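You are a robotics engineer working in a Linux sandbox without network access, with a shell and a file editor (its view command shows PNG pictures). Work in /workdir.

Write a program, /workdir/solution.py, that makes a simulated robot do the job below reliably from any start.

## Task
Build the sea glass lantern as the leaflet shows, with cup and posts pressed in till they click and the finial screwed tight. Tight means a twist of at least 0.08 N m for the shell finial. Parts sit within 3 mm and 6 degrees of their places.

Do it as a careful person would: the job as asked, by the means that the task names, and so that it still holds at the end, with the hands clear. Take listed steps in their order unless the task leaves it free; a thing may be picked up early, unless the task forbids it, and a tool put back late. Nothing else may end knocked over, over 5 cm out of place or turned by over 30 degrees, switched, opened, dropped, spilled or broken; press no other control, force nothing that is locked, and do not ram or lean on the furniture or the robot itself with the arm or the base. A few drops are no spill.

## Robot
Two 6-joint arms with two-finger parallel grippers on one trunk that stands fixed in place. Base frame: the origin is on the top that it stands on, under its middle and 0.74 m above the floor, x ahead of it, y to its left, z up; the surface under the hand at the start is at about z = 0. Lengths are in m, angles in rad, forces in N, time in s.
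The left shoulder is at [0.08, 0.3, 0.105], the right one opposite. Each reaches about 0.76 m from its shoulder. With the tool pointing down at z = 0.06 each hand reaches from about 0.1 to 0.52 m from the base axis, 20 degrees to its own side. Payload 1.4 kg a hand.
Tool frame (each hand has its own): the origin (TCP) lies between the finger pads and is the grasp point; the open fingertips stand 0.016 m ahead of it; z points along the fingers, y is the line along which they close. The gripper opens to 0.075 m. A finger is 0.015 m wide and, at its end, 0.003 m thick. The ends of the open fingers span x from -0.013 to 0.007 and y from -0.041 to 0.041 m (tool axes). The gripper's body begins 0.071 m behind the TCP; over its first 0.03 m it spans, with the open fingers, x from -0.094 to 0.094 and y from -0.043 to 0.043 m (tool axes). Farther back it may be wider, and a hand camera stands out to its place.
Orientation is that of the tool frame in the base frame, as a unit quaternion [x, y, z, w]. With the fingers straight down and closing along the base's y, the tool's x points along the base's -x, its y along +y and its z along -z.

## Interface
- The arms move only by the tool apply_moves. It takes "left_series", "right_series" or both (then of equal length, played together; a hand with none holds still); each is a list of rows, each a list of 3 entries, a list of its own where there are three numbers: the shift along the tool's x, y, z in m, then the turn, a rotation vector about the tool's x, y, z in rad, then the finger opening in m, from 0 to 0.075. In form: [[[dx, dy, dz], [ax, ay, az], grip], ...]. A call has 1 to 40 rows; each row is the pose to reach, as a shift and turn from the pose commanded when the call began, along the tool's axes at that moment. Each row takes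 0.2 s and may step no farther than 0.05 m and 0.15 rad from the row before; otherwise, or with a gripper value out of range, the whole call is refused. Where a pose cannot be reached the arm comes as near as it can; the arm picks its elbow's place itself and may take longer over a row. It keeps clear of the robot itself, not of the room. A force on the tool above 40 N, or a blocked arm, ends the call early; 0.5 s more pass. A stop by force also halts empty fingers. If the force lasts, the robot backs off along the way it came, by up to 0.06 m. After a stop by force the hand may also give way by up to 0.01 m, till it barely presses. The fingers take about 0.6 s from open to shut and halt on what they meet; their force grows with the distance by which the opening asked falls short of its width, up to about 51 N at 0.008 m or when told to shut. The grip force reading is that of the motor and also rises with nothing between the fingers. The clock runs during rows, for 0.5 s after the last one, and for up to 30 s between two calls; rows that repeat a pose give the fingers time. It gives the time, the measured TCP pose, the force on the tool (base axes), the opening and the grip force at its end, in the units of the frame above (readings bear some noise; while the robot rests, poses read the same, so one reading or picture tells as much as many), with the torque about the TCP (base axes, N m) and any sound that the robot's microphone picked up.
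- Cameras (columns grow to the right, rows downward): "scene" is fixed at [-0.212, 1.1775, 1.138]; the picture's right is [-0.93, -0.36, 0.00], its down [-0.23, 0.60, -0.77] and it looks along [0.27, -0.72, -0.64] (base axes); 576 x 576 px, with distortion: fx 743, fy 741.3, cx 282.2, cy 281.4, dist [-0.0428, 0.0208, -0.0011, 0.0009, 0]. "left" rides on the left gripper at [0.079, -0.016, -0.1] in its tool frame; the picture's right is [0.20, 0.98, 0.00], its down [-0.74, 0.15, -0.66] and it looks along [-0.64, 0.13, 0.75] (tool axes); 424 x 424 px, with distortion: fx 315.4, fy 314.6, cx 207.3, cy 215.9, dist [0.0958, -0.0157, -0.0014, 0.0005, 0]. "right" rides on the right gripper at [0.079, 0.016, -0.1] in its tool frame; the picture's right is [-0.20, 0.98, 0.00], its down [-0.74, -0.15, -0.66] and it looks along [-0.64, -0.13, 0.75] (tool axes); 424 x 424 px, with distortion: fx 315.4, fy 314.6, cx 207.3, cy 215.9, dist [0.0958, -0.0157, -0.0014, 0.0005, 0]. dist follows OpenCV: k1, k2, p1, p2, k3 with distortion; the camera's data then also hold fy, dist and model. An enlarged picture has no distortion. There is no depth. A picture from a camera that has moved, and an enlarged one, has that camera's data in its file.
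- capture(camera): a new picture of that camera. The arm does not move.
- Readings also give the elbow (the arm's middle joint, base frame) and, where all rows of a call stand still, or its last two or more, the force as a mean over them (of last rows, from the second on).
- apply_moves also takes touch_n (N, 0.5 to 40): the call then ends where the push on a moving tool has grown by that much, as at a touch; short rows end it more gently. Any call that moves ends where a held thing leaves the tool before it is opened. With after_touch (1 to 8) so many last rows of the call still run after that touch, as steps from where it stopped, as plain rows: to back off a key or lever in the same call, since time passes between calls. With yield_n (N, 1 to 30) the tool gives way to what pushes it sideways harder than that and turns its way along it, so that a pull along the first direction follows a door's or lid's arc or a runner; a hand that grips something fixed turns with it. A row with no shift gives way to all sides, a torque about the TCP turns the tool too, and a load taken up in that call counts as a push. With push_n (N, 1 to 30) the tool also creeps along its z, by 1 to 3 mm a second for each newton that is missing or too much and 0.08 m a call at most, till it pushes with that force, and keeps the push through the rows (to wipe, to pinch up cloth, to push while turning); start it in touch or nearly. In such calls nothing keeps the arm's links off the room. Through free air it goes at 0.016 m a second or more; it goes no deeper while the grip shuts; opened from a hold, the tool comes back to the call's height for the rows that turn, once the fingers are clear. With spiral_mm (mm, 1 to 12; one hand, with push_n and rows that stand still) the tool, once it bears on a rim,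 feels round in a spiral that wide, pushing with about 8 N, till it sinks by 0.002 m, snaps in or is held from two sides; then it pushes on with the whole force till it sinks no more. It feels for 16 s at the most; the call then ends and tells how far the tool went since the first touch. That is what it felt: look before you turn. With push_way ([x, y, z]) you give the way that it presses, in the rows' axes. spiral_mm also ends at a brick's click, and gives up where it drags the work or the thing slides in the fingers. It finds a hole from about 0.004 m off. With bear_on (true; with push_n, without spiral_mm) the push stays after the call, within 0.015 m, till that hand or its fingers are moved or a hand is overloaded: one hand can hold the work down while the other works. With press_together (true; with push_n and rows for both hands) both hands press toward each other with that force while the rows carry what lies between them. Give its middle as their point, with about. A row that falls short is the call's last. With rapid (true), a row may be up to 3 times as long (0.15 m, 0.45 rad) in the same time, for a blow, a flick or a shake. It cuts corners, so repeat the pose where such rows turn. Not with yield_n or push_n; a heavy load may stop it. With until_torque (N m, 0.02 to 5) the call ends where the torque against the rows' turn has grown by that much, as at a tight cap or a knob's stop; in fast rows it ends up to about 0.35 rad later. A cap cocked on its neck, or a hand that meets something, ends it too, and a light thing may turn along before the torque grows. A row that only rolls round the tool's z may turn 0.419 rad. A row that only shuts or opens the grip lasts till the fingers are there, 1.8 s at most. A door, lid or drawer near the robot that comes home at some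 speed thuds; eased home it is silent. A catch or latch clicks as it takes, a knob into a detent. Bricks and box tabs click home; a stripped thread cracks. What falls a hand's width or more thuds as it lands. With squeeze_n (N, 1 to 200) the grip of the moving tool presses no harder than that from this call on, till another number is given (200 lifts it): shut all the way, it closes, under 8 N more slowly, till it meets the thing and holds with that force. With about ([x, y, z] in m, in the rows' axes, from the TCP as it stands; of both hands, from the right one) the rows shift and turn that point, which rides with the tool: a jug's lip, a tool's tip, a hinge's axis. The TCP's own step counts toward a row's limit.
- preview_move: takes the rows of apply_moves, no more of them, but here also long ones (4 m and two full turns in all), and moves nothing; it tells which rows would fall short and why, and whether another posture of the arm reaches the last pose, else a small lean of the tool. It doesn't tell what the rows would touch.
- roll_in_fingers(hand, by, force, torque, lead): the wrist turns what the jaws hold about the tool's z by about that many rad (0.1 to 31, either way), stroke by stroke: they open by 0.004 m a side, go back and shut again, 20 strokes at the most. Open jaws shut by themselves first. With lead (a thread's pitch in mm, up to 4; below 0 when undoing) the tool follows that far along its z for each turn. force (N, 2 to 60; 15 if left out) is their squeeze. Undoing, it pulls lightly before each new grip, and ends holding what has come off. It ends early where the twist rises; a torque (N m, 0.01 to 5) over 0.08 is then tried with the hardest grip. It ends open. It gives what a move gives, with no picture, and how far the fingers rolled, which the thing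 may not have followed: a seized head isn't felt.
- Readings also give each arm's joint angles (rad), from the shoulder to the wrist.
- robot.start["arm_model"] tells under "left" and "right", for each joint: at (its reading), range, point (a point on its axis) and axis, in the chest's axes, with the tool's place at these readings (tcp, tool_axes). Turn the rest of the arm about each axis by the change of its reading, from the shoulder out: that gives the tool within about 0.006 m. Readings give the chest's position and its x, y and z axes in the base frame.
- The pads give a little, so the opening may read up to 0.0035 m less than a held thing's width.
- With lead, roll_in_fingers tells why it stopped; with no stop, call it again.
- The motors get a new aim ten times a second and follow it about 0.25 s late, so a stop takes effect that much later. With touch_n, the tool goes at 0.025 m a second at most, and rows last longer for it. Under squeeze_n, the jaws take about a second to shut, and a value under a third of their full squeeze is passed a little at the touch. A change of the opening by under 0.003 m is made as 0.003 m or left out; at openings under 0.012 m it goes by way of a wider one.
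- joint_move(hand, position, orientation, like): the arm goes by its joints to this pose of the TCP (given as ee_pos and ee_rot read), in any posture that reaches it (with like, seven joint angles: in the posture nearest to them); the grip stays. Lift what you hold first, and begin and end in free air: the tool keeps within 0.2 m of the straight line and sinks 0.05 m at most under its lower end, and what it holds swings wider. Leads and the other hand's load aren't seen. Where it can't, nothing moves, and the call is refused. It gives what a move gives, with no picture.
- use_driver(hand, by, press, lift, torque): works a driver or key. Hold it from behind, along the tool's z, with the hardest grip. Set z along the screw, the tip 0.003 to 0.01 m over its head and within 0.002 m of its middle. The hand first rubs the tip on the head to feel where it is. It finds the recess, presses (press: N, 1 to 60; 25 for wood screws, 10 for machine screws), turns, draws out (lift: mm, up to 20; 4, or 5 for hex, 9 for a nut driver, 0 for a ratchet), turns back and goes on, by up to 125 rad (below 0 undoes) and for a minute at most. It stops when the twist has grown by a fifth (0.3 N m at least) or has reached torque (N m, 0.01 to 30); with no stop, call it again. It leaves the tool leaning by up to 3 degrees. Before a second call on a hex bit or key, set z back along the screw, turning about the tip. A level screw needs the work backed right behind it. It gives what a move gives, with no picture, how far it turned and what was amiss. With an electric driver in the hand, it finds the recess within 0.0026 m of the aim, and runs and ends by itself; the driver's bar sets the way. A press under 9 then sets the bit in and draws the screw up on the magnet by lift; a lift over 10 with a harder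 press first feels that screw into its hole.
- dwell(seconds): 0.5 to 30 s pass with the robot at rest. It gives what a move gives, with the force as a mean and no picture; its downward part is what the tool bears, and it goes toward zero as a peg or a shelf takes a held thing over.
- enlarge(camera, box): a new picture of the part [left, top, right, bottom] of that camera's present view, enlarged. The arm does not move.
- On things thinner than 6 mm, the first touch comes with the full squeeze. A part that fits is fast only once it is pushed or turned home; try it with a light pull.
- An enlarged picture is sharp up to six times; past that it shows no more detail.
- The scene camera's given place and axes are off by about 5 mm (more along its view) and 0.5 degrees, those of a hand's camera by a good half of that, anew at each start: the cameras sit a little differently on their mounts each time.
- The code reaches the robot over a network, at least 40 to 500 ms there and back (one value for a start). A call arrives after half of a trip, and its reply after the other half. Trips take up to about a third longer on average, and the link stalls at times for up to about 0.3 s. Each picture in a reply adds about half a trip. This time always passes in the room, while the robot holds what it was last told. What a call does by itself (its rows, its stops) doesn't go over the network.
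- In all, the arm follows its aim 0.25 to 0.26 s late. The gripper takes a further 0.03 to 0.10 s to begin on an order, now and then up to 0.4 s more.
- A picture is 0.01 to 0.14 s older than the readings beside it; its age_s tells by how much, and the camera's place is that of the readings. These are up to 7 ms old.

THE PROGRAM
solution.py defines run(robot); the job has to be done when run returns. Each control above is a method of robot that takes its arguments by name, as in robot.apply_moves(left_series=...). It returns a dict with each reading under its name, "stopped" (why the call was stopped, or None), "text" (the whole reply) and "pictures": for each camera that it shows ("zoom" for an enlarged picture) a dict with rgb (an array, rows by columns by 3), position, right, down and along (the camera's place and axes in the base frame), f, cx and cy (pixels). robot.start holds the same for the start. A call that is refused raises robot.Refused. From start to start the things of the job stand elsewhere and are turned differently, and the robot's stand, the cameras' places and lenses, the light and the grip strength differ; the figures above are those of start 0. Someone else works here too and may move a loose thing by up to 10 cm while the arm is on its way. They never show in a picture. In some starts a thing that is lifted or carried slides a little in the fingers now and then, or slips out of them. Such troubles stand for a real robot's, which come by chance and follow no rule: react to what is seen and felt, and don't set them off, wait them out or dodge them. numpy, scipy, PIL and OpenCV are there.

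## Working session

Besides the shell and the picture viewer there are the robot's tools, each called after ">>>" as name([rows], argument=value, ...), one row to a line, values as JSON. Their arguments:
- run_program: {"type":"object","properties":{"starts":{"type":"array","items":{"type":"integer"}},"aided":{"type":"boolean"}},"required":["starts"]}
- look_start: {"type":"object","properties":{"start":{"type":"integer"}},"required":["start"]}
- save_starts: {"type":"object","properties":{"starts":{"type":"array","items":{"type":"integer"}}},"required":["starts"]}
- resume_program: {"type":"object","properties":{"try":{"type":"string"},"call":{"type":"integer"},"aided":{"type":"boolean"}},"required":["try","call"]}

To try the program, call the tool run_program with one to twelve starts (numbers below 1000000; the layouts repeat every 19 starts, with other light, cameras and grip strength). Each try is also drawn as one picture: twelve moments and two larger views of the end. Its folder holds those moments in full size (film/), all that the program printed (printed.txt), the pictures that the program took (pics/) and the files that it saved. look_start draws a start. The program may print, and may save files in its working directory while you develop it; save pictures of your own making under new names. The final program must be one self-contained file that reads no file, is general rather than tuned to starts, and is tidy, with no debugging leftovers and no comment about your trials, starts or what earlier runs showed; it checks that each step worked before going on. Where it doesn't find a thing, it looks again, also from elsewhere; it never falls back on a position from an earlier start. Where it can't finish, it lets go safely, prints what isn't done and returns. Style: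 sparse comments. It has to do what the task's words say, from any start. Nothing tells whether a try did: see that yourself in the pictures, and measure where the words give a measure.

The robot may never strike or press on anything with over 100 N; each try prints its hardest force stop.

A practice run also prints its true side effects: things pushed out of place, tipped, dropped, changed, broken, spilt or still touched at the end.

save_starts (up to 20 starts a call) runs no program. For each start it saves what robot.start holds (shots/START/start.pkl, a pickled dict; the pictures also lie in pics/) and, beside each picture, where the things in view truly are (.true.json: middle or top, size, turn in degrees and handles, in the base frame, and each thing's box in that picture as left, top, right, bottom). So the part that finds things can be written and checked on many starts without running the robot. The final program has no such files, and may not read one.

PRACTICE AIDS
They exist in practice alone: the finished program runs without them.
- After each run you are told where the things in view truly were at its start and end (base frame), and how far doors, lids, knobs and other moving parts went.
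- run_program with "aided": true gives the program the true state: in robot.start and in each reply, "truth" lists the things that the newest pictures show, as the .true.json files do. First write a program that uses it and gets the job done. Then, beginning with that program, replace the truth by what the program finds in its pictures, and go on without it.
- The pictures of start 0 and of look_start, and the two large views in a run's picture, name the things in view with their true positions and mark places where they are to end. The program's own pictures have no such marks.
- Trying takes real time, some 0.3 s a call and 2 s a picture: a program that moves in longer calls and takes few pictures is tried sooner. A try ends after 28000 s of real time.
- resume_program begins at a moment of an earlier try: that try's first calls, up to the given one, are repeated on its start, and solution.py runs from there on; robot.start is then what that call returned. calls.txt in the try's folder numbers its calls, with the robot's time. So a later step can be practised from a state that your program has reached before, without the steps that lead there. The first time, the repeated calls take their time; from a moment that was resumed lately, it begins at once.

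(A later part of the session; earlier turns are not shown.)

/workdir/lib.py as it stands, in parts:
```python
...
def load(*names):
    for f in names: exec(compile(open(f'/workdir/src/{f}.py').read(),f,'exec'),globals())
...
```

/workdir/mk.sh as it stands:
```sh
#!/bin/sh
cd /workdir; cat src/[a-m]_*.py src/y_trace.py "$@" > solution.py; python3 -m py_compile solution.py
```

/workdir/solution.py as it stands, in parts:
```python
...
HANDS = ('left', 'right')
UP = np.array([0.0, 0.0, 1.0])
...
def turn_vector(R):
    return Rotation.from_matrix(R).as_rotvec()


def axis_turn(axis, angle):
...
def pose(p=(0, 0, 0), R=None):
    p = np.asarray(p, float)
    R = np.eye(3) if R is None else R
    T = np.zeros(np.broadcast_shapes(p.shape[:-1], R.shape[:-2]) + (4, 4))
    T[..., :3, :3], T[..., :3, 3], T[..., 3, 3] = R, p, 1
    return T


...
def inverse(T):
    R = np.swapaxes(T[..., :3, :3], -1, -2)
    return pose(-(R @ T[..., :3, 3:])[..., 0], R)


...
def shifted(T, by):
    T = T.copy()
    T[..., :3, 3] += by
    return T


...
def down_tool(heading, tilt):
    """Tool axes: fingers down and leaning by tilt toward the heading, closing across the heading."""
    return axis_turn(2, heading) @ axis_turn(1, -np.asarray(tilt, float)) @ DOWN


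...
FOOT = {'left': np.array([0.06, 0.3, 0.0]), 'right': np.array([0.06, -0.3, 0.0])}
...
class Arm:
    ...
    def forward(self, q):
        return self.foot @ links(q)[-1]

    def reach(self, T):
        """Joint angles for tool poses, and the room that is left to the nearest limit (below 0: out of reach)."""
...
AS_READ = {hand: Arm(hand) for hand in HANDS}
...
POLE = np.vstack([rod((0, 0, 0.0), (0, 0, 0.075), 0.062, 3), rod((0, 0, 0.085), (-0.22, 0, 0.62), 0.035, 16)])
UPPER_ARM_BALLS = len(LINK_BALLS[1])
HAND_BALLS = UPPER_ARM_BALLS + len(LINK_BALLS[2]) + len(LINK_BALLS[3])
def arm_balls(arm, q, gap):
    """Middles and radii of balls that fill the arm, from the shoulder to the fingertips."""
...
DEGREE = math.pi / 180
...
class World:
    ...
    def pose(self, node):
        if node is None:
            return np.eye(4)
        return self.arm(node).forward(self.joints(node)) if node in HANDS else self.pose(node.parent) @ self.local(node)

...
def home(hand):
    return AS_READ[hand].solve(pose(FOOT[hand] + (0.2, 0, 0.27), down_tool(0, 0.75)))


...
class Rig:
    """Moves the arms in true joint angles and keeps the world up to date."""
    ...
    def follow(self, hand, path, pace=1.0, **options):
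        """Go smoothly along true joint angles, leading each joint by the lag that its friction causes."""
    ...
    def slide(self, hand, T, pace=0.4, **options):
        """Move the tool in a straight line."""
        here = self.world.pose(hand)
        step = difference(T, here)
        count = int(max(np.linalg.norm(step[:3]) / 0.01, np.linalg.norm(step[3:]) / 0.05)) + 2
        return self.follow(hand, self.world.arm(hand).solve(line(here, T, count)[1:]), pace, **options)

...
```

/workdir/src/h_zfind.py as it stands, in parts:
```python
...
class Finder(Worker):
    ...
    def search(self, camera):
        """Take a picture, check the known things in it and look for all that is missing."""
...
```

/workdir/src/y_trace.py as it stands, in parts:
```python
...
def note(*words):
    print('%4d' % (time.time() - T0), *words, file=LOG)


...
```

```bash
cd /workdir && cat src/j_screw.py src/k_job.py src/y_trace.py lib.py t_tr.sh
```

```text
# ---------------------------------------------------------------- screwing the finial on

THREAD_START = 0.0062
THREAD_PITCH = 0.001
STROKE_GRASP = pinch(0, math.pi / 4, (0, 0, 0.017)) @ flat_pose(0, 0, -0.008)
STROKE_OPENING = 0.048
# Twice the twist that is asked for, since it is only reckoned from the motors.
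TIGHT = 2 * 0.08


class Screwer(Fitter):
    """Turns the finial in strokes about the stud, since the hand cannot point straight down at that height."""

    def circling(self, hand, seat, tool, turns, rise):
        return self.world.arm(hand).reach(shifted(self.place(seat), rise * UP) @ pose(R=axis_turn(2, turns)) @ tool)

    def longest_stroke(self, hand, finial, seat, tool, rise):
        """The longest clockwise run of turns about the stud that the arm can follow."""
        turns = np.arange(540, -180, -4) * DEGREE
        q, room = self.circling(hand, seat, tool, turns, rise)
        free = room > 0.03
        if free.any():
            free[free] = Room(self.world, hand, STROKE_OPENING, [finial], ()).clearance(q[free]) > 0.002
        runs = [turns[list(run)] for good, run in itertools.groupby(range(len(turns)), free.__getitem__) if good]
        return max(runs, key=len, default=())

    def start_thread(self, finial):
        """Set the finial on the stud, turn it till the thread has it, and let go."""
        world, rig = self.world, self.rig
        seat = self.fetch(finial)
        hand = finial.parent
        for attempt in range(5):
            turns = self.longest_stroke(hand, finial, seat, inverse(world.local(finial)), THREAD_START)
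            if len(turns) < 6:
                raise Failed('the arm has no room to turn the finial')
            seat, turns = Seat(seat.host, seat.local @ flat_pose(0, 0, 0, turns[0])), turns - turns[0]
            self.go(hand, world.arm(hand).solve(self.over(finial, seat, 0.022)),
                    self.circling(hand, seat, inverse(world.local(finial)), turns[::4], 0.0)[0])
            self.sight_in(finial, seat, 0.05)
            if attempt == 1:
                self.call_observer(finial, seat)
            self.aim_at(finial, seat, 0.0003 * attempt)
            for rise in (0.007, 0.003):
                rig.creep(hand, self.over(finial, seat, rise))
            tool = inverse(world.local(finial))
            if self.on_stud(finial, seat):
                self.make_way(hand, self.circling(hand, seat, tool, turns[::4], 0.0)[0])
                rig.follow(hand, self.circling(hand, seat, tool, turns, 0.0025)[0], 0.7)
                turned = Seat(seat.host, seat.local @ flat_pose(0, 0, 0, turns[-1]))
                if self.on_stud(finial, turned):
                    rig.creep(hand, self.over(finial, turned, THREAD_START))
                    world.put(finial, inverse(world.pose(self.base)) @ shifted(self.place(turned), THREAD_START * UP),
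                              spread(0.0005, 0.001, 1, 0), self.base)
                    finial.seated = True
                    rig.set_grip(hand, STROKE_OPENING)
                    rig.follow(hand, self.circling(hand, seat, tool, turns[:len(turns) // 2:-1], THREAD_START)[0])
                    return self.withdraw(hand, STROKE_OPENING)
                rig.follow(hand, self.circling(hand, seat, tool, turns[::-1], THREAD_START)[0], 0.7)
            self.lift(hand, 0.018)
        raise Failed('the finial would not go onto its stud')

    def on_stud(self, finial, seat):
        self.world.doubt(finial, SLIDING, np.eye(4))
        with contextlib.suppress(Astray):
            self.sight_in(finial, seat)
            offset = self.offset(finial, seat)
            return offset[2] < THREAD_START + 0.001 and np.linalg.norm(offset[:2]) < 0.002 and np.linalg.norm(offset[3:5]) < 5 * DEGREE
        return False

    def height(self, hand, finial, seat):
        """How far the finial is seen to stand above the roof."""
        self.world.doubt(finial, spread(0.0005, 0.001, 0.5, 0))
        if not any(self.look(camera, self.world.family(self.base), points=self.corners([finial]), margin=0.02)[0] for camera in (hand, 'scene')):
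            self.withdraw(hand, STROKE_OPENING)
            raise Astray(finial)
        note('   height', self.offset(finial, seat) * 1000)  # DEBUG
        return self.offset(finial, seat)[2]

    def stroke(self, hand, finial, seat, turns, rise, squeeze, **options):
        """Grip (unless squeeze is 0), turn through the turns and open. Gives the twist at the end, and whether the turn was stopped early."""
        world, rig = self.world, self.rig
        before = wrap(yaw_of(inverse(self.place(seat)) @ world.pose(hand) @ inverse(STROKE_GRASP)) - turns[0])
        rig.follow(hand, self.circling(hand, seat, STROKE_GRASP, turns[0] + np.linspace(before, 0, 30), rise)[0])
        if squeeze and not 0.023 < rig.set_grip(hand, 0.0, squeeze_n=squeeze) < 0.031:
            self.withdraw(hand, STROKE_OPENING)
            raise Astray(finial)
        cut = rig.follow(hand, self.circling(hand, seat, STROKE_GRASP, turns, rise - 0.0015)[0], **options)
        lever = world.pose(hand)[:3, 3] - self.place(seat)[:3, 3]
        twist = (rig.reply[hand + '_ft_torque'] + np.cross(lever, rig.reply[hand + '_force']))[2]
        note('   stroke', squeeze, 'twist %.2f' % twist, rig.reply[hand + '_ft_torque'], rig.reply[hand + '_force'], rig.reply[hand + '_grasp_force'], cut and cut[:80])  # DEBUG
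        rig.set_grip(hand, STROKE_OPENING)
        return twist, bool(cut)

    def screw(self, finial):
        """Screw the finial down, then tighten it with a grip that is just firm enough."""
        world, seat = self.world, Seat(self.known('roof')[0], SEATS['finial'][1][0])
        strokes = {hand: self.longest_stroke(hand, finial, seat, STROKE_GRASP, 0.0) for hand in HANDS}
        hand, turns = max(strokes.items(), key=lambda item: len(item[1]))
        if len(turns) < 6:
            raise Failed('no arm has room to turn the finial')
        middle, rise, squeeze = turns[len(turns) // 2 - 2:][:4], max(self.offset(finial, seat)[2], 0), 17
        tool = shifted(self.place(seat), rise * UP) @ flat_pose(0, 0, 0, middle[0]) @ STROKE_GRASP
        note('screw', hand, 'stroke %.0f' % (np.ptp(turns) / DEGREE))  # DEBUG
        self.rig.grip[hand] = STROKE_OPENING
        self.go(hand, world.arm(hand).solve(backed_off(tool, 0.05)), self.circling(hand, seat, STROKE_GRASP, turns[::4], 0.0)[0])
        rise = max(self.height(hand, finial, seat), 0)
        self.rig.slide(hand, shifted(self.place(seat), rise * UP) @ flat_pose(0, 0, 0, middle[0]) @ STROKE_GRASP)
        for count in range(int(10 * 2 * math.pi / np.ptp(turns))):
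            twist, stopped = self.stroke(hand, finial, seat, turns, rise, 13, until_torque=0.12)
            if stopped or twist > 0.12 or count % 3 == 2:
                rise = max(self.height(hand, finial, seat), 0)
            if rise < 0.0013 and (stopped or twist > 0.12):
                idle, *twists = [self.stroke(hand, finial, seat, middle, rise, grip)[0] for grip in (0, squeeze, squeeze)]
                if min(twists) - max(idle, 0) > TIGHT:
                    return self.withdraw(hand, STROKE_OPENING)
                squeeze = min(squeeze + 3, 26)
        self.withdraw(hand, STROKE_OPENING)
        raise Failed('the finial did not come tight')


# ---------------------------------------------------------------- the job

TRIES = 6


class Builder(Screwer):
    """Follows the leaflet, and gets back on course when a step goes wrong."""

    def __init__(self, robot):
        super().__init__(robot)
        self.base_placed, self.tight = False, False

    def unplaced(self):
        """The parts that are not yet on the base, in the leaflet's order."""
        world = self.world
        parts = [*world.all('cup'), *world.all('candle'), *world.all('post'), *self.panes, *world.all('frame'), *world.all('roof'), *world.all('finial')]
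        return [part for part in parts if not part.seated]

    def let_go(self, body):
        """Lower a held body onto a free part of the table till it rests, and open the fingers."""
        world, rig, hand = self.world, self.rig, body.parent
        T, middle, room = world.pose(hand), apply(world.pose(body), body.shape.middle), Room(world, hand)
        lowest, height = min(self.corners([body])[:, 2].min(), apply(T, (0, 0, 0.02))[2]), room.floor + 0.025
        tools = np.array([flat_pose(*spot[:2], 0, yaw) @ flat_pose(*-middle[:2], height - lowest) @ T
                          for spot in self.free_spots(body) for yaw in (0, 0.5, -0.5, 1, -1)]).reshape(-1, 4, 4)
        q, reach = world.arm(hand).reach(tools)
        for posture, tool in zip(q[reach > 0.05], tools[reach > 0.05]):
            if body.kind != 'base' and room.clearance(posture)[0] > 0.01:
                with contextlib.suppress(NoWay):
                    self.go(hand, posture)
                    for depth in np.arange(0.01, height + 0.02, 0.01):
                        self.slide_in_reach(hand, shifted(tool, -depth * UP), 0.2)
                        if world.pose(hand)[2, 3] > tool[2, 3] - depth + 0.005:
                            break
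                    rig.relax(hand)
                    break
        world.lose(body)
        self.withdraw(hand, HANDLING[body.kind].opening)

    def inspect(self, body, host):
        """See from two places whether a body is on its host as believed."""
        world, verdicts, eyes = self.world, [], []
        points = self.corners([body])
        middle = points.mean(0)

        def cost(q, places):
            return 3 * np.linalg.norm(places - middle, axis=1) + sum(2 * (unit(places - middle) @ unit(eye - middle)) for eye in eyes)

        for hand in sorted(HANDS, key=lambda hand: np.linalg.norm(FOOT[hand] - middle)) * 2:
            if len(verdicts) < 2 and self.watch(hand, points, cost, (0.22, 0.4), (30, 80), but=[body]):
                eyes.append(world.pose(world.cameras[hand])[:3, 3])
                picture = self.rig.picture(hand, points, 0.05)
                if self.see(picture, [member for member in world.family(host) if member is not body]) is False:
                    verdicts.append((False, False))
                else:
                    verdicts.append((True, observe(world, picture, [body], 0.7, 40)))
                sketch(world, picture, text=str(verdicts[-1]))  # DEBUG
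        note('   inspect', body, verdicts)  # DEBUG
        if verdicts and not any(host_seen for host_seen, _ in verdicts):
            world.lose(host)
            return True
        return any(seen for _, seen in verdicts)

    def berths(self, body):
        """Free seats and rack slots that a part could have dropped into, each with what bears it."""
        world = self.world
        places = [(self.base, place) for place in seats_on_base(body.kind)] if body.kind in SEATS and body in self.unplaced()[:1] else []
        places += [(world.all(rack)[0], place) for rack, (kind, slots) in RACKS.items() if kind == body.kind for place in slots]
        return [(host, place) for host, place in places if host.anchor is not None and
                all(np.linalg.norm(world.local(part)[:3, 3] - place[:3, 3]) > 0.01 for part in world.children(host) if part is not body)]

    def recover(self, body):
        """See what has become of a thing that was not where it should be."""
        world, holder = self.world, body.parent
        note('RECOVER', body, holder, world.pose(body)[:3, 3])  # DEBUG
        if holder in HANDS and self.rig.holds(holder, body):
            self.let_go(body)
        elif holder in HANDS:
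            world.lose(body)
            self.withdraw(holder, HANDLING[body.kind].opening)
            for host, place in self.berths(body):
                if body.anchor is None and np.linalg.norm((world.pose(host) @ place)[:2, 3] - body.lost_at[:2]) < 0.02:
                    world.put(body, place, 2 * LET_GO, host)
                    if not self.inspect(body, host):
                        world.forget(body)
                    elif host is self.base:
                        body.seated = body.kind not in CLICKING and self.sits(body)
        elif holder is None:
            world.lose(body)
        else:
            world.doubt(body, 2 * LET_GO)
            if not self.inspect(body, holder):
                world.lose(body)
            elif body.seated and body.kind != 'finial':
                body.seated = self.sits(body)

    def persist(self, step):
        """Try a step till it works, finding again what goes astray."""
        world, lost = self.world, None
        for tries_left in range(TRIES, -1, -1):
            try:
                if lost:
                    self.recover(lost)
                if self.wanted():
                    self.base_placed &= self.base.anchor is not None
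                    self.explore(lambda: not self.wanted() + world.unchecked())
                return step()
            except (Failed, self.rig.robot.Refused) as trouble:
                note('TROUBLE', trouble)  # DEBUG
                checkpoint(self, 'trouble%d' % self.rig.robot.calls)  # DEBUG
                lost = getattr(trouble, 'body', None)
                if not tries_left or isinstance(trouble, NotFound):
                    raise

    def next_step(self):
        world, part = self.world, (self.unplaced() or [None])[0]
        if not self.base_placed and not any(post.seated for post in world.all('post')):
            if part.parent in HANDS:
                self.relay(part, world.pose(self.known(SEATS[part.kind][0])[0]) @ self.free_seats(part))
            self.place_base()
            self.base_placed = True
        if part is None:
            self.screw(world.all('finial')[0])
            self.tight = True
        elif part.kind == 'finial':
            self.start_thread(part)
        else:
            self.seat(part)

    def build(self):
        self.survey()
        checkpoint(self, 'survey')  # DEBUG
        while not self.tight:
            self.persist(self.next_step)
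            checkpoint(self, 'left%d' % len(self.unplaced()))  # DEBUG

    def finish(self):
        """Leave the hands empty and clear of the work."""
        for hand in HANDS:
            with contextlib.suppress(Failed, self.rig.robot.Refused):
                for body in self.world.children(hand):
                    self.let_go(body)
                self.park(hand)


def run(robot):
    robot = Counted(robot)  # DEBUG
    builder = Builder(robot)
    try:
        builder.build()
    except (Failed, robot.Refused) as trouble:
        left = [str(part) for part in builder.unplaced()] + ['tightening the finial']
        print(f'Stopped, as {trouble}. Not done: {", ".join(left)}.')
    builder.finish()
    if builder.base.anchor is not None:  # DEBUG
        builder.rig.picture('scene', builder.corners(builder.world.family(builder.base)), 0.03)  # DEBUG
    checkpoint(builder, 'end')  # DEBUG
    save_calls()  # DEBUG


import pickle, time
LOG = open('log.txt', 'w', buffering=1)
PICS = []
T0 = time.time()
np.set_printoptions(precision=2, suppress=True, linewidth=200)


def note(*words):
    print('%4d' % (time.time() - T0), *words, file=LOG)


CALLS = []


def trace_call(rig, hand, cut, options):
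    r = rig.reply
    CALLS.append(dict(hand=hand, aim=rig.aim[hand], q=rig.world.q[hand], F=r[hand + '_force'], M=r[hand + '_ft_torque'], gap=r[hand + '_finger_gap'],
                      text=r['text'], clock=r['clock'], truth=r.get('truth'), options=options))
    odd = [l for l in r['text'].split('\n') if l and not l.startswith(('left_', 'right_', 'clock', 'chest', 'truth', 'Moved', 'Done', 'left joints', 'right joints'))]
    if cut or any(w in r['text'] for w in ('click', 'thud', 'crack', 'sound', 'heard')):
        note('   call', len(CALLS), hand, 'CUT' if cut else '', cut, ' / '.join(odd)[:300])


def trace_picture(rig, picture, data):
    picture.number = len(PICS)
    PICS.append(None)


def sketch(world, picture, bodies=None, text=''):
    im = picture.rgb[..., ::-1].copy()
    bodies = world.things() if bodies is None else bodies
    for x in Sight(world, picture, bodies, 5).pixels if bodies else ():
        cv2.circle(im, (int(round(x[0] * 16)), int(round(x[1] * 16))), 10, (0, 0, 255), -1, cv2.LINE_AA, 4)
    cv2.putText(im, '%d %s %s' % (picture.number, picture.camera[0], text), (3, 14), 0, 0.5, (0, 255, 255), 1)
    cv2.imwrite('s%03d.jpg' % picture.number, im, [cv2.IMWRITE_JPEG_QUALITY, 88])


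def save_calls():
    pickle.dump(CALLS, open('calls.pkl', 'wb'))


KIND = {'lantern base': 'base', 'corner post': 'post', 'sea glass pane': 'pane', 'top frame': 'frame', 'lantern roof': 'roof', 'candle cup': 'cup',
        'votive candle': 'candle', 'shell finial': 'finial', 'post block': 'post block', 'pane block': 'pane block'}


class Counted:
    def __init__(self, robot):
        self.robot, self.start, self.Refused, self.calls, self.truth = robot, robot.start, robot.Refused, 0, None

    def __getattr__(self, name):
        def call(**kw):
            self.calls += 1
            r = getattr(self.robot, name)(**kw)
            self.truth = r.get('truth') or self.truth
            return r
        return call


def trace_truth(worker, body):
    truth = getattr(worker.rig.robot, 'truth', None)
    if truth:
        p = worker.world.pose(body)[:3, 3]
        t = min((t for t in truth if KIND.get(t['name']) == body.kind), key=lambda t: np.linalg.norm(t['centre'][:2] - p[:2]), default=None)
        note('   truth', t and (t['centre'], t['foot_top_z'], t['yaw'], t['tilt']), 'mine', p * 1000)


class Saver(pickle.Pickler):
    def persistent_id(self, thing):
        if isinstance(thing, type) and globals().get(thing.__name__) is thing:
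            return 'class', thing.__name__
        if isinstance(thing, Shape):
            return 'shape', next(k for k, s in SHAPES.items() if s is thing)
        if isinstance(thing, Counted):
            return 'robot', ''


def restore(path, robot):
    class Loader(pickle.Unpickler):
        def persistent_load(self, key):
            return {'class': globals(), 'shape': SHAPES, 'robot': {'': robot}}[key[0]][key[1]]
    worker, calls, pictures = Loader(open(path, 'rb')).load()
    if robot:
        robot.calls = calls
    return worker


def checkpoint(worker, name):
    Saver(open(f'ck_{name}.pkl', 'wb')).dump((worker, worker.rig.robot.calls, len(PICS)))
    note('CHECKPOINT', name, 'call', worker.rig.robot.calls)
import pickle,sys,time,glob,os,re
def load(*names):
    for f in names: exec(compile(open(f'/workdir/src/{f}.py').read(),f,'exec'),globals())
load(*[os.path.basename(f)[:-3] for f in sorted(glob.glob('/workdir/src/[a-m]_*.py'))])
np.set_printoptions(precision=4,suppress=True,linewidth=170)
from mont import mont
KIND={'lantern base':'base','corner post':'post','sea glass pane':'pane','top frame':'frame','lantern roof':'roof','candle cup':'cup','votive candle':'candle','shell finial':'finial','post block':'post block','pane block':'pane block'}
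def true_pose(t):
    if t['name']=='shell finial' and t['tilt']>45: return pose(t['centre'],axis_turn(2,np.radians(t['yaw']+270))@axis_turn(0,np.pi/2))@pose((0,0,-.022))
    return flat_pose(*t['centre'][:2],t['foot_top_z'][0],np.radians(t['yaw']))
def draw(world,pic,bodies=None,color=(0,0,255),text=''):
    im=pic.rgb[...,::-1].copy()
    for x in Sight(world,pic,bodies or world.things(),4).pixels: cv2.circle(im,(int(round(x[0]*16)),int(round(x[1]*16))),10,color,-1,cv2.LINE_AA,4)
    cv2.putText(im,text,(3,14),0,0.5,(0,255,255),1)
    return im
def truth_world(s):
    import json
    st=pickle.load(open(f'/workdir/shots/{s}/start.pkl','rb')); w=World(st); seen=set()
    for c in ('scene','left','right'):
        for t in json.load(open(f'/workdir/shots/{s}/pics/000_{c}.true.json'))['things']:
            kind=KIND.get(t['name'])
            if kind in(None,'post','pane') or kind in seen: continue
            seen.add(kind); b=w.add(kind); w.put(b,true_pose(t),spread(.001,.0002,.1,1))
            if kind in RACKS:
                for L in RACKS[kind][1]: w.put(w.add(RACKS[kind][0]),L,spread(.0003,.0002,.2,.3),b)
    w.put(w.add('leaflet'),flat_pose(0.61,-0.045),spread(.05,0,0,10))
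    for h in HANDS: w.q[h]=home(h)
    w.wall=-0.55
    return w
def of(w,kind): return [b for b in w.things() if b.kind==kind]
def run_pictures(run):
    """Yields (number, camera, data, readings {hand:(q,gap)}) for the pictures of a run."""
    import json
    run=glob.glob('/workdir/runs/'+run)[0]
    C=pickle.load(open(run+'/calls.pkl','rb')); fs=sorted(glob.glob(run+'/pics/*.json'))
    fs=[f for f in fs if not os.path.basename(f).startswith('000') and 'true' not in f]
    k=-1; n=0; state={}
    for l in open(run+'/calls.txt'):
        l=l.split()
        if l[3]=='apply_moves': k+=1; state[C[k]['hand']]=(C[k]['q'],C[k]['gap'])
        elif l[3] in('capture','enlarge'):
            d=json.load(open(fs[n])); d['rgb']=cv2.imread(fs[n][:-4]+'png')[...,::-1].copy(); n+=1
            cam='scene' if d['position'][2]>0.7 else min(state,key=lambda h:np.linalg.norm(apply(AS_READ[h].forward(state[h][0]),(0.079,0,-0.1))-d['position']))
            yield n-1,cam,d,dict(state)
def checkpoint_of(run,name):
    g=globals()
    if 'restore' not in g:
        exec(open('/workdir/src/y_trace.py').read().replace("open('log.txt', 'w', buffering=1)","sys.stdout").replace('np.set_printoptions','dict'),g)
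    return restore(glob.glob('/workdir/runs/'+run)[0]+f'/ck_{name}.pkl',None)
LAYOUT={}
def layout(s):
    """kind -> true pose at the start of layout s%19, from all truth on file."""
    import json
    s%=19
    if s not in LAYOUT:
        ts=[t for c in ('scene','left','right') for t in json.load(open(f'/workdir/shots/{s}/pics/000_{c}.true.json'))['things']]
        for f in glob.glob(f'/workdir/runs/018_start{s+19}/survey.pkl'): ts+=[t for p in pickle.load(open(f,'rb'))['pics'] for t in p['truth'] or []]
        L={}
        for t in ts:
            kind=KIND.get(t['name'],'leaflet' if t['name']=='lantern leaflet' else None)
            if kind and kind not in L and kind not in('post','pane'): L[kind]=true_pose(t) if kind!='leaflet' else flat_pose(*t['centre'][:2],0,np.radians(t['yaw']+90))
        LAYOUT[s]=L
    return LAYOUT[s]
def fill(w,s,sig=None):
    for kind,T in layout(s).items():
        w.put(w.all(kind)[0],T,spread(.0007,.0002,.1,.5) if sig is None else sig,about=flat_pose(*T[:3,3]))
def start_of(run):
    import json
    run=glob.glob('/workdir/runs/'+run)[0]; s=int(run.split('start')[-1])
    return pickle.load(open(f'/workdir/shots/{s}/start.pkl','rb')) if s<19 else pickle.load(open(run+'/survey.pkl','rb'))['start']
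#!/bin/sh
python3 /workdir/t_ent.py $1
for d in /workdir/runs/$1_start*; do grep -E "TROUBLE|RECOVER|CUT|thud|crack" $d/log.txt | grep -v "torque grew" | cut -c1-130 | head -${2:-12} | sed "s/^/${d##*start}: /"; done
```

```bash
cd /workdir && cat src/x_prev.py; ls runs | tail -20; for d in runs/024_start*; do grep -E "CUT" $d/log.txt | grep -v "torque grew" | cut -c1-330 | sed "s/^/${d##*start}: /"; done
```

```text
def run(robot):
    rig = Rig(robot)
    arm = AS_READ['right']
    T = pose((0.1247, -0.3096, 0.014), np.array([[-0.3907, 0, 0.9205], [0.9205, 0, 0.3907], [0, 1, 0]]))
    tools, costs, widths = GRASPS['finial']
    here = arm.forward(rig.aim['right'])
    rows = []
    for out in (0, 0.01, 0.02):
        G = shifted(T @ tools, out * T[:3, 2])
        q, c = rated(arm, G, widths + 0.014, 0.03)
        for i in np.flatnonzero(np.isfinite(c)):
            p, r = arm_balls(arm, q[i], widths[i] + 0.014)
            own = np.linalg.norm(p[:, HAND_BALLS:, None] - p[:, None, :UPPER_ARM_BALLS - 1], axis=-1).min(-1) - r[HAND_BALLS:]
            rows.append((own[1:].min(), out, widths[i], G[i], own[1:].min(0).argmin()))
    rows.sort(key=lambda r: -r[0])
    for own, out, width, G, ball in [r for r in rows if r[0] > 0.018][::2][:45]:
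        steps = inverse(here) @ stations(G, 0.03)
        series = [[S[:3, 3].tolist(), turn_vector(S[:3, :3]).tolist(), float(width + 0.014)] for S in steps]
        note('%.3f' % own, out, width, ball, G[:3, 2], robot.preview_move(right_series=series)['text'][:260].replace('\n', ' / '))
022_start39
022_start40
022_start41
022_start42
022_start44
022_start45
022_start47
023_start18
024_start12
024_start43
024_start46
024_start48
024_start49
024_start51
024_start52
024_start53
024_start54
024_start55
024_start56
024_start6
46:  797    call 327 right CUT out of reach right hand out of reach, approached as far as the arm can: row 3 (row 3: the arm would meet the robot's body; short by 0.015 m and 0.017 rad)
46:  816    call 334 left CUT out of reach left hand out of reach, approached as far as the arm can: row 2 (row 2: the arm would meet the robot's body; short by 0.003 m and 0.0 rad)
46:  835    call 340 right CUT out of reach right hand out of reach, approached as far as the arm can: row 3 (row 3: the arm would meet the robot's body; short by 0.013 m and 0.0 rad)
46:  854    call 346 right CUT out of reach right hand out of reach, approached as far as the arm can: row 36 (row 36: the arm would meet the robot's body; short by 0.006 m and 0.052 rad)
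46:  866    call 350 left CUT out of reach left hand out of reach, approached as far as the arm can: row 3 (row 3: the arm would meet the robot's body; short by 0.013 m and 0.0 rad)
46:  885    call 356 right CUT out of reach right hand out of reach, approached as far as the arm can: row 1 (row 1: the arm would meet the robot's body; short by 0.004 m and 0.017 rad)
46:  907    call 363 right CUT out of reach right hand out of reach, approached as far as the arm can: row 3 (row 3: the arm would meet the robot's body; short by 0.012 m and 0.0 rad)
55:  870    call 331 right CUT out of reach right hand out of reach, approached as far as the arm can: row 6 (row 6: the arm would meet the robot's body; short by 0.003 m and 0.0 rad)
55:  884    call 336 right CUT out of reach right hand out of reach, approached as far as the arm can: row 3 (row 3: the arm would meet the robot's body; short by 0.007 m and 0.0 rad)
55:  947    call 360 right CUT out of reach right hand out of reach, approached as far as the arm can: row 5 (row 5: the arm would meet the robot's body; short by 0.006 m and 0.0 rad)
55:  973    call 369 right CUT out of reach right hand out of reach, approached as far as the arm can: row 5 (row 5: the arm would meet the robot's body; short by 0.004 m and 0.0 rad)
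56:  695    call 261 left CUT out of reach left hand out of reach, approached as far as the arm can: row 3 (row 3: the arm would meet the robot's body; short by 0.009 m and 0.0 rad)
6:    0    call 1 left CUT out of reach left hand out of reach, approached as far as the arm can: row 2 (row 2: joint 4 at its end (1 is at the shoulder); short by 0.01 m and 0.0 rad)
6:  243    call 39 right CUT stopped in row 25 (right hand): the held thing left the tool; the commanded pose is now the measured one stopped in row 25 (right hand): the held thing left the tool; the commanded pose is now the measured one
6:  291    call 61 right CUT stopped in row 7 (right hand): the held thing left the tool; the commanded pose is now the measured one stopped in row 7 (right hand): the held thing left the tool; the commanded pose is now the measured one
6:  351    call 89 left CUT out of reach left hand out of reach, approached as far as the arm can: row 5 (row 5: the arm would meet the robot's body; short by 0.003 m and 0.0 rad)
```

```bash
cd /workdir && ls runs/023_start*/ | head -30; cat runs/023_start*/log.txt | cut -c1-400 | head -40; cat t_18.py; cat t_fin.py
```

```text
calls.txt
film
film.png
log.txt
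pics
printed.txt
solution.py
   0 0.058 0.02 0.044 105 [-0.2   0.46 -0.87] every row is in reach
   0 0.047 0.02 0.044 111 [-0.1   0.24 -0.97] right hand would fall short: row 2, 3 (row 2: the arm would meet the robot's body; short by 0.055 m and 0.0 rad; no clear posture reaches the last pose from here; it does with the tool turned by [-0.105, 0.227, 0.07] rad about the base axes)
   0 0.040 0.01 0.044 111 [-0.1   0.24 -0.97] right hand would fall short: row 1, 2, 3 (row 1: the arm would meet the robot's body; short by 0.004 m and 0.017 rad; no clear posture reaches the last pose from here; it does with the tool turned by [-0.192, 0.471, 0.14] rad about the base axes)
   0 0.040 0.02 0.028 23 [-0.55  0.01 -0.84] every row is in reach
   0 0.037 0.01 0.028 23 [-0.61 -0.03 -0.79] every row is in reach
   0 0.036 0.01 0.028 23 [-0.61 -0.03 -0.79] every row is in reach
   0 0.035 0.02 0.028 23 [-0.48  0.05 -0.88] every row is in reach
   0 0.034 0 0.044 111 [-0.1   0.24 -0.97] right hand would fall short: row 1, 2, 3 (row 1: the arm would meet the robot's body; short by 0.01 m and 0.052 rad; no clear posture reaches the last pose from here)
   1 0.033 0 0.028 23 [-0.61 -0.03 -0.79] every row is in reach
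   1 0.033 0.01 0.028 23 [-0.55  0.01 -0.84] every row is in reach
   1 0.032 0 0.028 23 [-0.61 -0.03 -0.79] every row is in reach
   1 0.030 0.02 0.028 23 [-0.53 -0.22 -0.82] every row is in reach
   1 0.030 0.01 0.028 23 [-0.48  0.05 -0.88] right hand would fall short: row 2 (row 2: the arm would meet the robot's body; short by 0.007 m and 0.0 rad; another posture of the arm reaches the last pose)
   1 0.029 0.02 0.044 111 [ 0.1  -0.24 -0.97] right hand would fall short: row 1, 2, 3 (row 1: the arm would meet the robot's body; short by 0.024 m and 0.122 rad; no clear posture reaches the last pose from here; it does with the tool turned by [-0.192, 0.471, -0.14] rad about the base axes)
   1 0.029 0 0.028 23 [ 0.06  0.3  -0.95] right hand would fall short: row 1, 2, 3 (row 1: the arm would meet the robot's body; short by 0.011 m and 0.017 rad; no clear posture reaches the last pose from here; it does with the tool turned by [0.209, 0.454, 0.157] rad about the base axes)
   1 0.029 0.01 0.044 111 [ 0. -0. -1.] right hand would fall short: row 1, 2, 3 (row 1: the arm would meet the robot's body; short by 0.019 m and 0.087 rad; no clear posture reaches the last pose from here)
   1 0.029 0.01 0.028 23 [ 0.22  0.36 -0.91] right hand would fall short: row 1, 2, 3 (row 1: the arm would meet the robot's body; short by 0.016 m and 0.035 rad; no clear posture reaches the last pose from here; it does with the tool turned by [0.105, 0.209, 0.105] rad about the base axes)
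   1 0.028 0 0.028 23 [-0.55  0.01 -0.84] right hand would fall short: row 2 (row 2: the arm would meet the robot's body; short by 0.01 m and 0.0 rad; another posture of the arm reaches the last pose)
   2 0.028 0 0.028 22 [ 0.14  0.33 -0.93] right hand would fall short: row 1, 2, 3 (row 1: the arm would meet the robot's body; short by 0.018 m and 0.035 rad; no clear posture reaches the last pose from here; it does with the tool turned by [0.192, 0.454, 0.192] rad about the base axes)
   2 0.027 0.01 0.028 23 [-0.59 -0.25 -0.77] every row is in reach
   2 0.027 0.01 0.028 22 [ 0.3   0.38 -0.88] right hand would fall short: row 1, 2, 3 (row 1: the arm would meet the robot's body; short by 0.059 m and 0.14 rad; no clear posture reaches the last pose from here; it does with the tool turned by [0.192, 0.419, 0.244] rad about the base axes)
   2 0.026 0 0.028 23 [-0.02  0.27 -0.96] right hand would fall short: row 1, 2, 3 (row 1: the arm would meet the robot's body; short by 0.005 m and 0.017 rad; no clear posture reaches the last pose from here; it does with the tool turned by [0.105, 0.227, 0.07] rad about the base axes)
   2 0.026 0.02 0.028 23 [-0.46 -0.2  -0.87] right hand would fall short: row 2 (row 2: the arm would meet the robot's body; short by 0.004 m and 0.0 rad; another posture of the arm reaches the last pose)
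   2 0.026 0 0.028 23 [-0.48  0.05 -0.88] right hand would fall short: row 2 (row 2: the arm would meet the robot's body; short by 0.015 m and 0.0 rad; another posture of the arm reaches the last pose)
   2 0.026 0.02 0.044 65 [ 0. -0. -1.] right hand would fall short: row 1, 2, 3 (row 1: the arm would meet the robot's body; short by 0.017 m and 0.14 rad; no clear posture reaches the last pose from here)
   2 0.025 0 0.028 23 [-0.1   0.24 -0.97] right hand would fall short: row 2, 3 (row 2: the arm would meet the robot's body; short by 0.045 m and 0.0 rad; no clear posture reaches the last pose from here; it does with the tool turned by [0.105, 0.244, 0.052] rad about the base axes)
   2 0.025 0.01 0.028 23 [-0.45 -0.42 -0.79] right hand would fall short: row 2 (row 2: the arm would meet the robot's body; short by 0.011 m and 0.0 rad; another posture of the arm reaches the last pose)
   3 0.025 0.02 0.028 23 [ 0.3   0.38 -0.88] right hand would fall short: row 1, 2, 3 (row 1: the arm would meet the robot's body; short by 0.014 m and 0.035 rad; no clear posture reaches the last pose from here; it does with the tool turned by [0.192, 0.419, 0.244] rad about the base axes)
   3 0.025 0.01 0.028 23 [-0.41  0.09 -0.91] right hand would fall short: row 2, 3 (row 2: the arm would meet the robot's body; short by 0.019 m and 0.0 rad; no clear posture reaches the last pose from here; it does with the tool turned by [-0.227, 0.087, 0.105] rad about the base axes)
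   3 0.024 0 0.028 23 [-0.48  0.05 -0.88] right hand would fall short: row 2, 3 (row 2: the arm would meet the robot's body; short by 0.019 m and 0.0 rad; another posture of the arm reaches the last pose)
   3 0.024 0.01 0.028 23 [ 0.14  0.33 -0.93] right hand would fall short: row 1, 2, 3 (row 1: the arm would meet the robot's body; short by 0.009 m and 0.017 rad; no clear posture reaches the last pose from here; it does with the tool turned by [0.244, 0.087, 0.07] rad about the base axes)
   3 0.023 0.01 0.028 23 [-0.53 -0.22 -0.82] right hand would fall short: row 2 (row 2: the arm would meet the robot's body; short by 0.008 m and 0.0 rad; another posture of the arm reaches the last pose)
   3 0.023 0.01 0.028 23 [-0.1   0.24 -0.97] right hand would fall short: row 2, 3 (row 2: the arm would meet the robot's body; short by 0.043 m and 0.0 rad; no clear posture reaches the last pose from here; it does with the tool turned by [0.105, 0.244, 0.052] rad about the base axes)
   3 0.023 0 0.028 23 [-0.18  0.2  -0.96] right hand would fall short: row 2, 3 (row 2: the arm would meet the robot's body; short by 0.039 m and 0.0 rad; no clear posture reaches the last pose from here; it does with the tool turned by [0.105, 0.244, 0.035] rad about the base axes)
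   3 0.023 0.01 0.028 23 [ 0.06  0.3  -0.95] right hand would fall short: row 2, 3 (row 2: the arm would meet the robot's body; short by 0.058 m and 0.0 rad; no clear posture reaches the last pose from here; it does with the tool turned by [0.244, 0.087, 0.052] rad about the base axes)
   3 0.023 0.02 0.028 23 [ 0.3   0.38 -0.88] right hand would fall short: row 1, 2, 3 (row 1: the arm would meet the robot's body; short by 0.056 m and 0.122 rad; no clear posture reaches the last pose from here; it does with the tool turned by [0.192, 0.419, 0.244] rad about the base axes)
   3 0.022 0.01 0.028 23 [-0.34  0.13 -0.93] right hand would fall short: row 2, 3 (row 2: the arm would meet the robot's body; short by 0.029 m and 0.0 rad; no clear posture reaches the last pose from here; it does with the tool turned by [-0.105, 0.227, 0.07] rad about the base axes)
   4 0.022 0.01 0.028 23 [-0.26  0.17 -0.95] right hand would fall short: row 2, 3 (row 2: the arm would meet the robot's body; short by 0.033 m and 0.0 rad; no clear posture reaches the last pose from here; it does with the tool turned by [-0.105, 0.227, 0.07] rad about the base axes)
   4 0.022 0.02 0.028 23 [-0.1   0.24 -0.97] right hand would fall short: row 2, 3 (row 2: the arm would meet the robot's body; short by 0.043 m and 0.0 rad; no clear posture reaches the last pose from here; it does with the tool turned by [-0.105, 0.227, 0.07] rad about the base axes)
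   4 0.021 0 0.028 22 [ 0.22  0.36 -0.91] right hand would fall short: row 1, 2, 3 (row 1: the arm would meet the robot's body; short by 0.024 m and 0.052 rad; no clear posture reaches the last pose from here)
exec(open('lib.py').read())
s=18
st=pickle.load(open(f'shots/{s}/start.pkl','rb')); w=World(st); fill(w,s)
for b in w.kit: b.checked=True
for h in HANDS: w.q[h]=home(h)
w.wall=-0.485
f=w.all('finial')[0]; T=w.pose(f); print(T)
tools,costs,widths=GRASPS['finial']; H=HANDLING['finial']
for hand in HANDS:
    q,c=rated(w.arm(hand),T@tools,widths+H.room,H.lift)
    good=np.flatnonzero(np.isfinite(c)&(widths>0.04)); print(hand,len(good))
    room=Room(w,hand,0.058,[f]+[b for b in w.kit if b.kind in('roof','pane')],())
    rows=[]
    for i in good:
        cl=room.clearance(q[i]); G=T@tools[i]
        rows.append((cl.min(),cl,G[:3,2],G[:3,1],q[i,1]))
    for r in sorted(rows,key=lambda r:-r[0])[:6]: print(*[np.round(x,3) for x in r[1:]])
print('components')
hand='right'; arm=w.arm(hand)
q,c=rated(arm,T@tools,widths+H.room,H.lift); rows=[]
for i in np.flatnonzero(np.isfinite(c)):
    p,r=arm_balls(arm,q[i],widths[i]+H.room); hp,hr=p[:,HAND_BALLS:],r[HAND_BALLS:]
    sh=links(q[i])[1]; sh=arm.foot@sh
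    loc=np.einsum('nij,nkj->nki',inverse(sh)[:,:3,:3],hp)+inverse(sh)[:,None,:3,3]
    own=np.linalg.norm(loc-np.clip(loc*(0,0,1),0,0.2),axis=-1)-hr
    foot=np.hypot(*(hp-FOOT[hand])[...,:2].T).T-hr; foot[hp[...,2]-hr>0.08]=1
    G=T@tools[i]; rows.append((own.min(),foot.min(),widths[i],G[:3,2],G[:3,1],q[i,1],np.unravel_index(own.argmin(),own.shape)))
for r in sorted(rows,key=lambda r:-r[0])[:10]: print(*[np.round(x,3) for x in r])
print('which')
for i in np.flatnonzero(np.isfinite(c)&(widths>0.04))[:]:
    p,r=arm_balls(arm,q[i],widths[i]+H.room)
    print(np.round((T@tools[i])[:3,2],2),'wall',np.round((p[...,1]-r).min(1)+0.485,3),'floor',np.round((p[...,2]-r).min(1),3),'football',np.round((np.linalg.norm(p[:,HAND_BALLS:]-FOOT[hand]-0.03*UP,axis=-1)-r[HAND_BALLS:]-0.06).min(1),3))
print('more')
for i in np.flatnonzero(np.isfinite(c)&(widths>0.04))[-2:-1]:
    p,r=arm_balls(arm,q[i],widths[i]+H.room); rr=r+np.clip(0.25*(r-0.012),0,0.008)
    print('wall',((p[...,1]-rr)+0.485).min(1),((p[...,1]-rr)+0.485).argmin(1),HAND_BALLS)
    own=np.linalg.norm(p[:,HAND_BALLS:,None]-p[:,None,:UPPER_ARM_BALLS-1],axis=-1).min(-1)-0.03-rr[HAND_BALLS:]; print(own.min(1),own.argmin(1))
exec(open('lib.py').read())
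note=lambda *a:print('    ',*a)
WALL={}
for s in (map(int,sys.argv[1:]) if sys.argv[1:] else range(19)):
    st=pickle.load(open(f'shots/{s}/start.pkl','rb')); w=World(st); fill(w,s)
    if w.all('leaflet')[0].anchor is None: w.put(w.all('leaflet')[0],flat_pose(0.615,-0.045),spread(0,0,0,0))
    for b in w.kit: b.checked=True
    for h in HANDS: w.q[h]=home(h)
    w.wall=-0.485 if s in (6,10,11,13,16,18) else -0.58
    k=Builder.__new__(Builder); k.world=w
    if w.missing(): print(s,'missing',[str(b) for b in w.missing()]); 
    if not k.known('finial') or not k.known('base') or not k.known('roof') or not k.known('frame'): continue
    base=k.base; stand=k.stands()[0]; w.put(base,stand,spread(0,0,0,0))
    for b in w.missing():
        if b.kind in RACKS: w.put(b,flat_pose(2,2),spread(0,0,0,0))
    for kind in ('cup','candle','post','pane','frame','roof'):
        for b,L in zip(w.all(kind),seats_on_base(kind)): w.put(b,L,spread(0,0,0,0),base)
    f=k.known('finial')[0]; goals=variants(f.shape,stand@seats_on_base('finial'))[0]; t=time.time()
    g=plan_grasp(w,f,goals)
    print(s,'wall %.2f'%w.wall,'base',stand[:2,3],w.pose(f)[:2,3],w.pose(f)[:2,2],g and (g.hand,round(tilt_of(g.tool@pose(R=DOWN))/DEGREE),g.postures[1].round(2)),'%.1fs'%(time.time()-t))
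    if not g:
        k.take=lambda b,g:print('     take',g.hand,g.postures[1].round(2)); k.set_down=lambda b,r:None
        try: k.relay(f,goals)
        except Failed as e: print(e)
        print('     %.1fs'%(time.time()-t))
```

```bash
cd /workdir && cat > src/x_self.py <<'EOF'


def run(robot):
    import re
    rig = Rig(robot)
    world = rig.world
    for hand in HANDS:
        rig.slide(hand, shifted(world.pose(hand), (-0.04, 0, 0.035)))
        rig.follow(hand, [home(hand)])
    seed = int(abs(robot.start['left_ee_pos'][0]) * 1e6)
    random = np.random.default_rng(seed)
    out = []
    t0 = time.time()
    while time.time() - t0 < 420:
        hand = HANDS[random.integers(2)]
        arm = AS_READ[hand]
        pole = random.random() < 0.3
        centre = np.zeros(3) if pole else FOOT[hand]
        a = random.uniform(-2.0, 2.0) if not pole else random.uniform(-0.3, 2.0) * (1 if hand == 'left' else -1)
        out_dir = np.array([math.cos(a), math.sin(a), 0])
        z = random.uniform(0.012, 0.05) if random.random() < 0.6 else random.uniform(0.05, 0.25)
        R = down_tool(random.uniform(-math.pi, math.pi), random.uniform(0, 55) * DEGREE) @ axis_turn(2, random.uniform(-math.pi, math.pi))
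        radii = np.linspace(0.22, 0.03, 77)
        T = pose(centre + radii[:, None] * out_dir + z * UP, R)
        q, room = arm.reach(T)
        ok = np.flatnonzero(room > -0.02)
        if len(ok) < 15:
            continue
        ok = ok[:np.r_[np.flatnonzero(np.diff(ok) > 1), len(ok) - 1][0] + 1]
        gap = float(random.choice([0.02, 0.042, 0.075]))
        p, r = arm_balls(arm, q[ok], gap)
        if (p[..., 2] - r)[:, HAND_BALLS:].min() < -0.004:
            continue
        own = (np.linalg.norm(p[:, HAND_BALLS:, None] - p[:, None, :UPPER_ARM_BALLS - 1], axis=-1).min(-1) - r[HAND_BALLS:]).min(1) - 0.045
        foot = (np.linalg.norm(p[:, HAND_BALLS:] - FOOT[hand] - 0.03 * UP, axis=-1) - r[HAND_BALLS:]).min(1) - 0.046
        near = (np.linalg.norm(p[:, UPPER_ARM_BALLS:, None] - POLE[:, :3], axis=-1) - POLE[:, 3] - r[UPPER_ARM_BALLS:, None]).min((1, 2))
        c = np.minimum(np.minimum(own, foot), near)
        if c[0] < 0.02 or c.min() > 0.0:
            continue
        first = max(np.argmax(c < 0.045) - 1, 0)
        ok = ok[first:first + 37]
        steps = inverse(arm.forward(rig.aim[hand])) @ np.concatenate([arm.forward(np.linspace(rig.aim[hand], q[ok[0]], 4)[1:-1]), T[ok]])
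        series = [[S[:3, 3].tolist(), turn_vector(S[:3, :3]).tolist(), gap] for S in steps]
        try:
            text = robot.preview_move(**{hand + '_series': series})['text']
        except robot.Refused as e:
            note('refused', e)
            continue
        out.append(dict(hand=hand, q=q[ok], gap=gap, text=text, pole=pole))
    pickle.dump(out, open('self.pkl', 'wb'))
    print(len(out))
EOF
cat src/[a-m]_*.py src/y_trace.py src/x_self.py > solution.py; python3 -m py_compile solution.py; cp -r src old/src_024
```

```text
(no output)
```

>>> run_program(starts=[18,8])

```text
start 18: the program ran to its end; ended at 160 s after 1892 calls; force stops 0; side effects: none; picture: runs/025_start18/film.png
truly, at the start (base frame, m): lantern base middle [0.367, 0.038, 0.017], turned -98.0 degrees; sea glass pane middle [0.42, -0.155, 0.057], turned 7.0 degrees; sea glass pane middle [0.43, -0.235, 0.057], turned 7.0 degrees; sea glass pane middle [0.425, -0.195, 0.057], turned 7.0 degrees; sea glass pane middle [0.435, -0.274, 0.057], turned 7.0 degrees; votive candle middle [0.188, 0.031, 0.025], turned -30.0 degrees; top frame middle [0.237, 0.377, 0.006], turned -75.0 degrees; lantern roof middle [0.162, -0.098, 0.03], turned 40.0 degrees; corner post middle [0.417, 0.334, 0.07], turned -101.0 degrees; corner post middle [0.408, 0.285, 0.07], turned -101.0 degrees; corner post middle [0.399, 0.236, 0.07], turned -101.0 degrees; corner post middle [0.389, 0.187, 0.07], turned -101.0 degrees; candle cup middle [0.227, 0.157, 0.012], turned 137.0 degrees; shell finial middle [0.145, -0.301, 0.014], turned -157.0 degrees; pane block middle [0.428, -0.215, 0.013], turned -83.0 degrees; post block middle [0.403, 0.26, 0.014], turned -101.0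 degrees
truly, at the end (base frame, m): lantern base middle [0.367, 0.038, 0.017], turned -98.0 degrees; sea glass pane middle [0.42, -0.155, 0.057], turned 7.0 degrees; sea glass pane middle [0.43, -0.235, 0.057], turned 7.0 degrees; sea glass pane middle [0.425, -0.195, 0.057], turned 7.0 degrees; sea glass pane middle [0.435, -0.274, 0.057], turned 7.0 degrees; votive candle middle [0.188, 0.031, 0.025], turned -30.0 degrees; top frame middle [0.237, 0.377, 0.006], turned -75.0 degrees; lantern roof middle [0.162, -0.098, 0.03], turned 40.0 degrees; corner post middle [0.417, 0.334, 0.07], turned -101.0 degrees; corner post middle [0.408, 0.285, 0.07], turned -101.0 degrees; corner post middle [0.399, 0.236, 0.07], turned -101.0 degrees; corner post middle [0.389, 0.187, 0.07], turned -101.0 degrees; candle cup middle [0.227, 0.157, 0.012], turned 137.0 degrees; shell finial middle [0.145, -0.301, 0.014], turned -157.0 degrees; post block middle [0.403, 0.26, 0.014], turned -101.0 degrees; pane block middle [0.428, -0.215, 0.013], turned -83.0 degrees
1888

start 8: the program ran to its end; ended at 231 s after 1746 calls; force stops 0; side effects: none; picture: runs/025_start8/film.png
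truly, at the start (base frame, m): lantern base middle [0.335, -0.05, 0.017], turned -3.0 degrees; sea glass pane middle [0.451, -0.305, 0.057], turned -9.0 degrees; sea glass pane middle [0.438, -0.384, 0.057], turned -9.0 degrees; sea glass pane middle [0.445, -0.344, 0.057], turned -9.0 degrees; sea glass pane middle [0.432, -0.423, 0.057], turned -9.0 degrees; votive candle middle [0.481, 0.247, 0.025], turned 5.0 degrees; top frame middle [0.22, 0.228, 0.006], turned 104.0 degrees; lantern roof middle [0.292, -0.278, 0.03], turned -94.0 degrees; corner post middle [0.401, 0.293, 0.07], turned -98.0 degrees; corner post middle [0.394, 0.244, 0.07], turned -98.0 degrees; corner post middle [0.387, 0.194, 0.07], turned -98.0 degrees; corner post middle [0.38, 0.145, 0.07], turned -98.0 degrees; candle cup middle [0.473, -0.111, 0.012], turned -20.0 degrees; shell finial middle [0.113, -0.186, 0.014], turned -25.0 degrees; pane block middle [0.441, -0.364, 0.013], turned -99.0 degrees; post block middle [0.391, 0.219, 0.014], turned -98.0 degrees
truly, at the end (base frame, m): sea glass pane middle [0.451, -0.305, 0.057], turned -9.0 degrees; sea glass pane middle [0.438, -0.384, 0.057], turned -9.0 degrees; sea glass pane middle [0.445, -0.344, 0.057], turned -9.0 degrees; sea glass pane middle [0.432, -0.423, 0.057], turned -9.0 degrees; votive candle middle [0.481, 0.247, 0.025], turned 5.0 degrees; top frame middle [0.22, 0.228, 0.006], turned 104.0 degrees; lantern roof middle [0.292, -0.278, 0.03], turned -94.0 degrees; corner post middle [0.401, 0.293, 0.07], turned -98.0 degrees; corner post middle [0.394, 0.244, 0.07], turned -98.0 degrees; corner post middle [0.387, 0.194, 0.07], turned -98.0 degrees; corner post middle [0.38, 0.145, 0.07], turned -98.0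 degrees; shell finial middle [0.113, -0.186, 0.014], turned -25.0 degrees; post block middle [0.391, 0.219, 0.014], turned -98.0 degrees; pane block middle [0.441, -0.364, 0.013], turned -99.0 degrees; thumb nut middle [0.545, 0.51, 0.008], turned 90.0 degrees; wick bar middle [0.48, 0.58, 0.007], turned -90.0 degrees
1742
```

```bash
cd /workdir && ./mk.sh && cat > t_self.py <<'EOF'
exec(open('lib.py').read())
D=[d for f in glob.glob('runs/025_start*/self.pkl') for d in pickle.load(open(f,'rb'))]
import collections
C=collections.Counter(); B=[]; FREE=[]
for d in D:
    t=d['text']
    if 'every row' in t: C['free']+=1; FREE.append(d); d['n']=len(d['q']); continue
    m=re.search(r'fall short: row (\d+)',t); n=int(m.group(1))-3
    why=re.search(r'\(row (\d+): ([^;]*)',t)
    C[(why.group(2)[:40],int(why.group(1))-3==n, n>0)]+=1
    d['n']=n
    if 'body' in why.group(2) and n>0: B.append(d)
print(C); print(len(B))
print(B[0]['text']); print(B[5]['text'])
pickle.dump((B,FREE),open('self_b.pkl','wb'))
EOF
OMP_NUM_THREADS=1 python3 t_self.py
```

```text
Counter({("the arm would meet the robot's body", True, True): 2607, 'free': 576, ("the arm would meet the robot's body", True, False): 295, ('joint 6 at its end (1 is at the shoulder', True, False): 115, ('joint 4 at its end (1 is at the shoulder', True, False): 29, ('joint 4, 6 at its end (1 is at the shoul', True, False): 8})
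2607
right hand would fall short: row 22, 23, 24, 25, 26, 27, 28, 29, 30, 31, 32, 33, 34, 35, 36, 37, 38, 39 (row 22: the arm would meet the robot's body; short by 0.003 m and 0.0 rad; no clear posture reaches the last pose from here)
right hand would fall short: row 36, 37, 38, 39 (row 36: the arm would meet the robot's body; short by 0.003 m and 0.0 rad; no clear posture reaches the last pose from here; it does with the tool turned by [-0.262, -0.052, 0.0] rad about the base axes)
```

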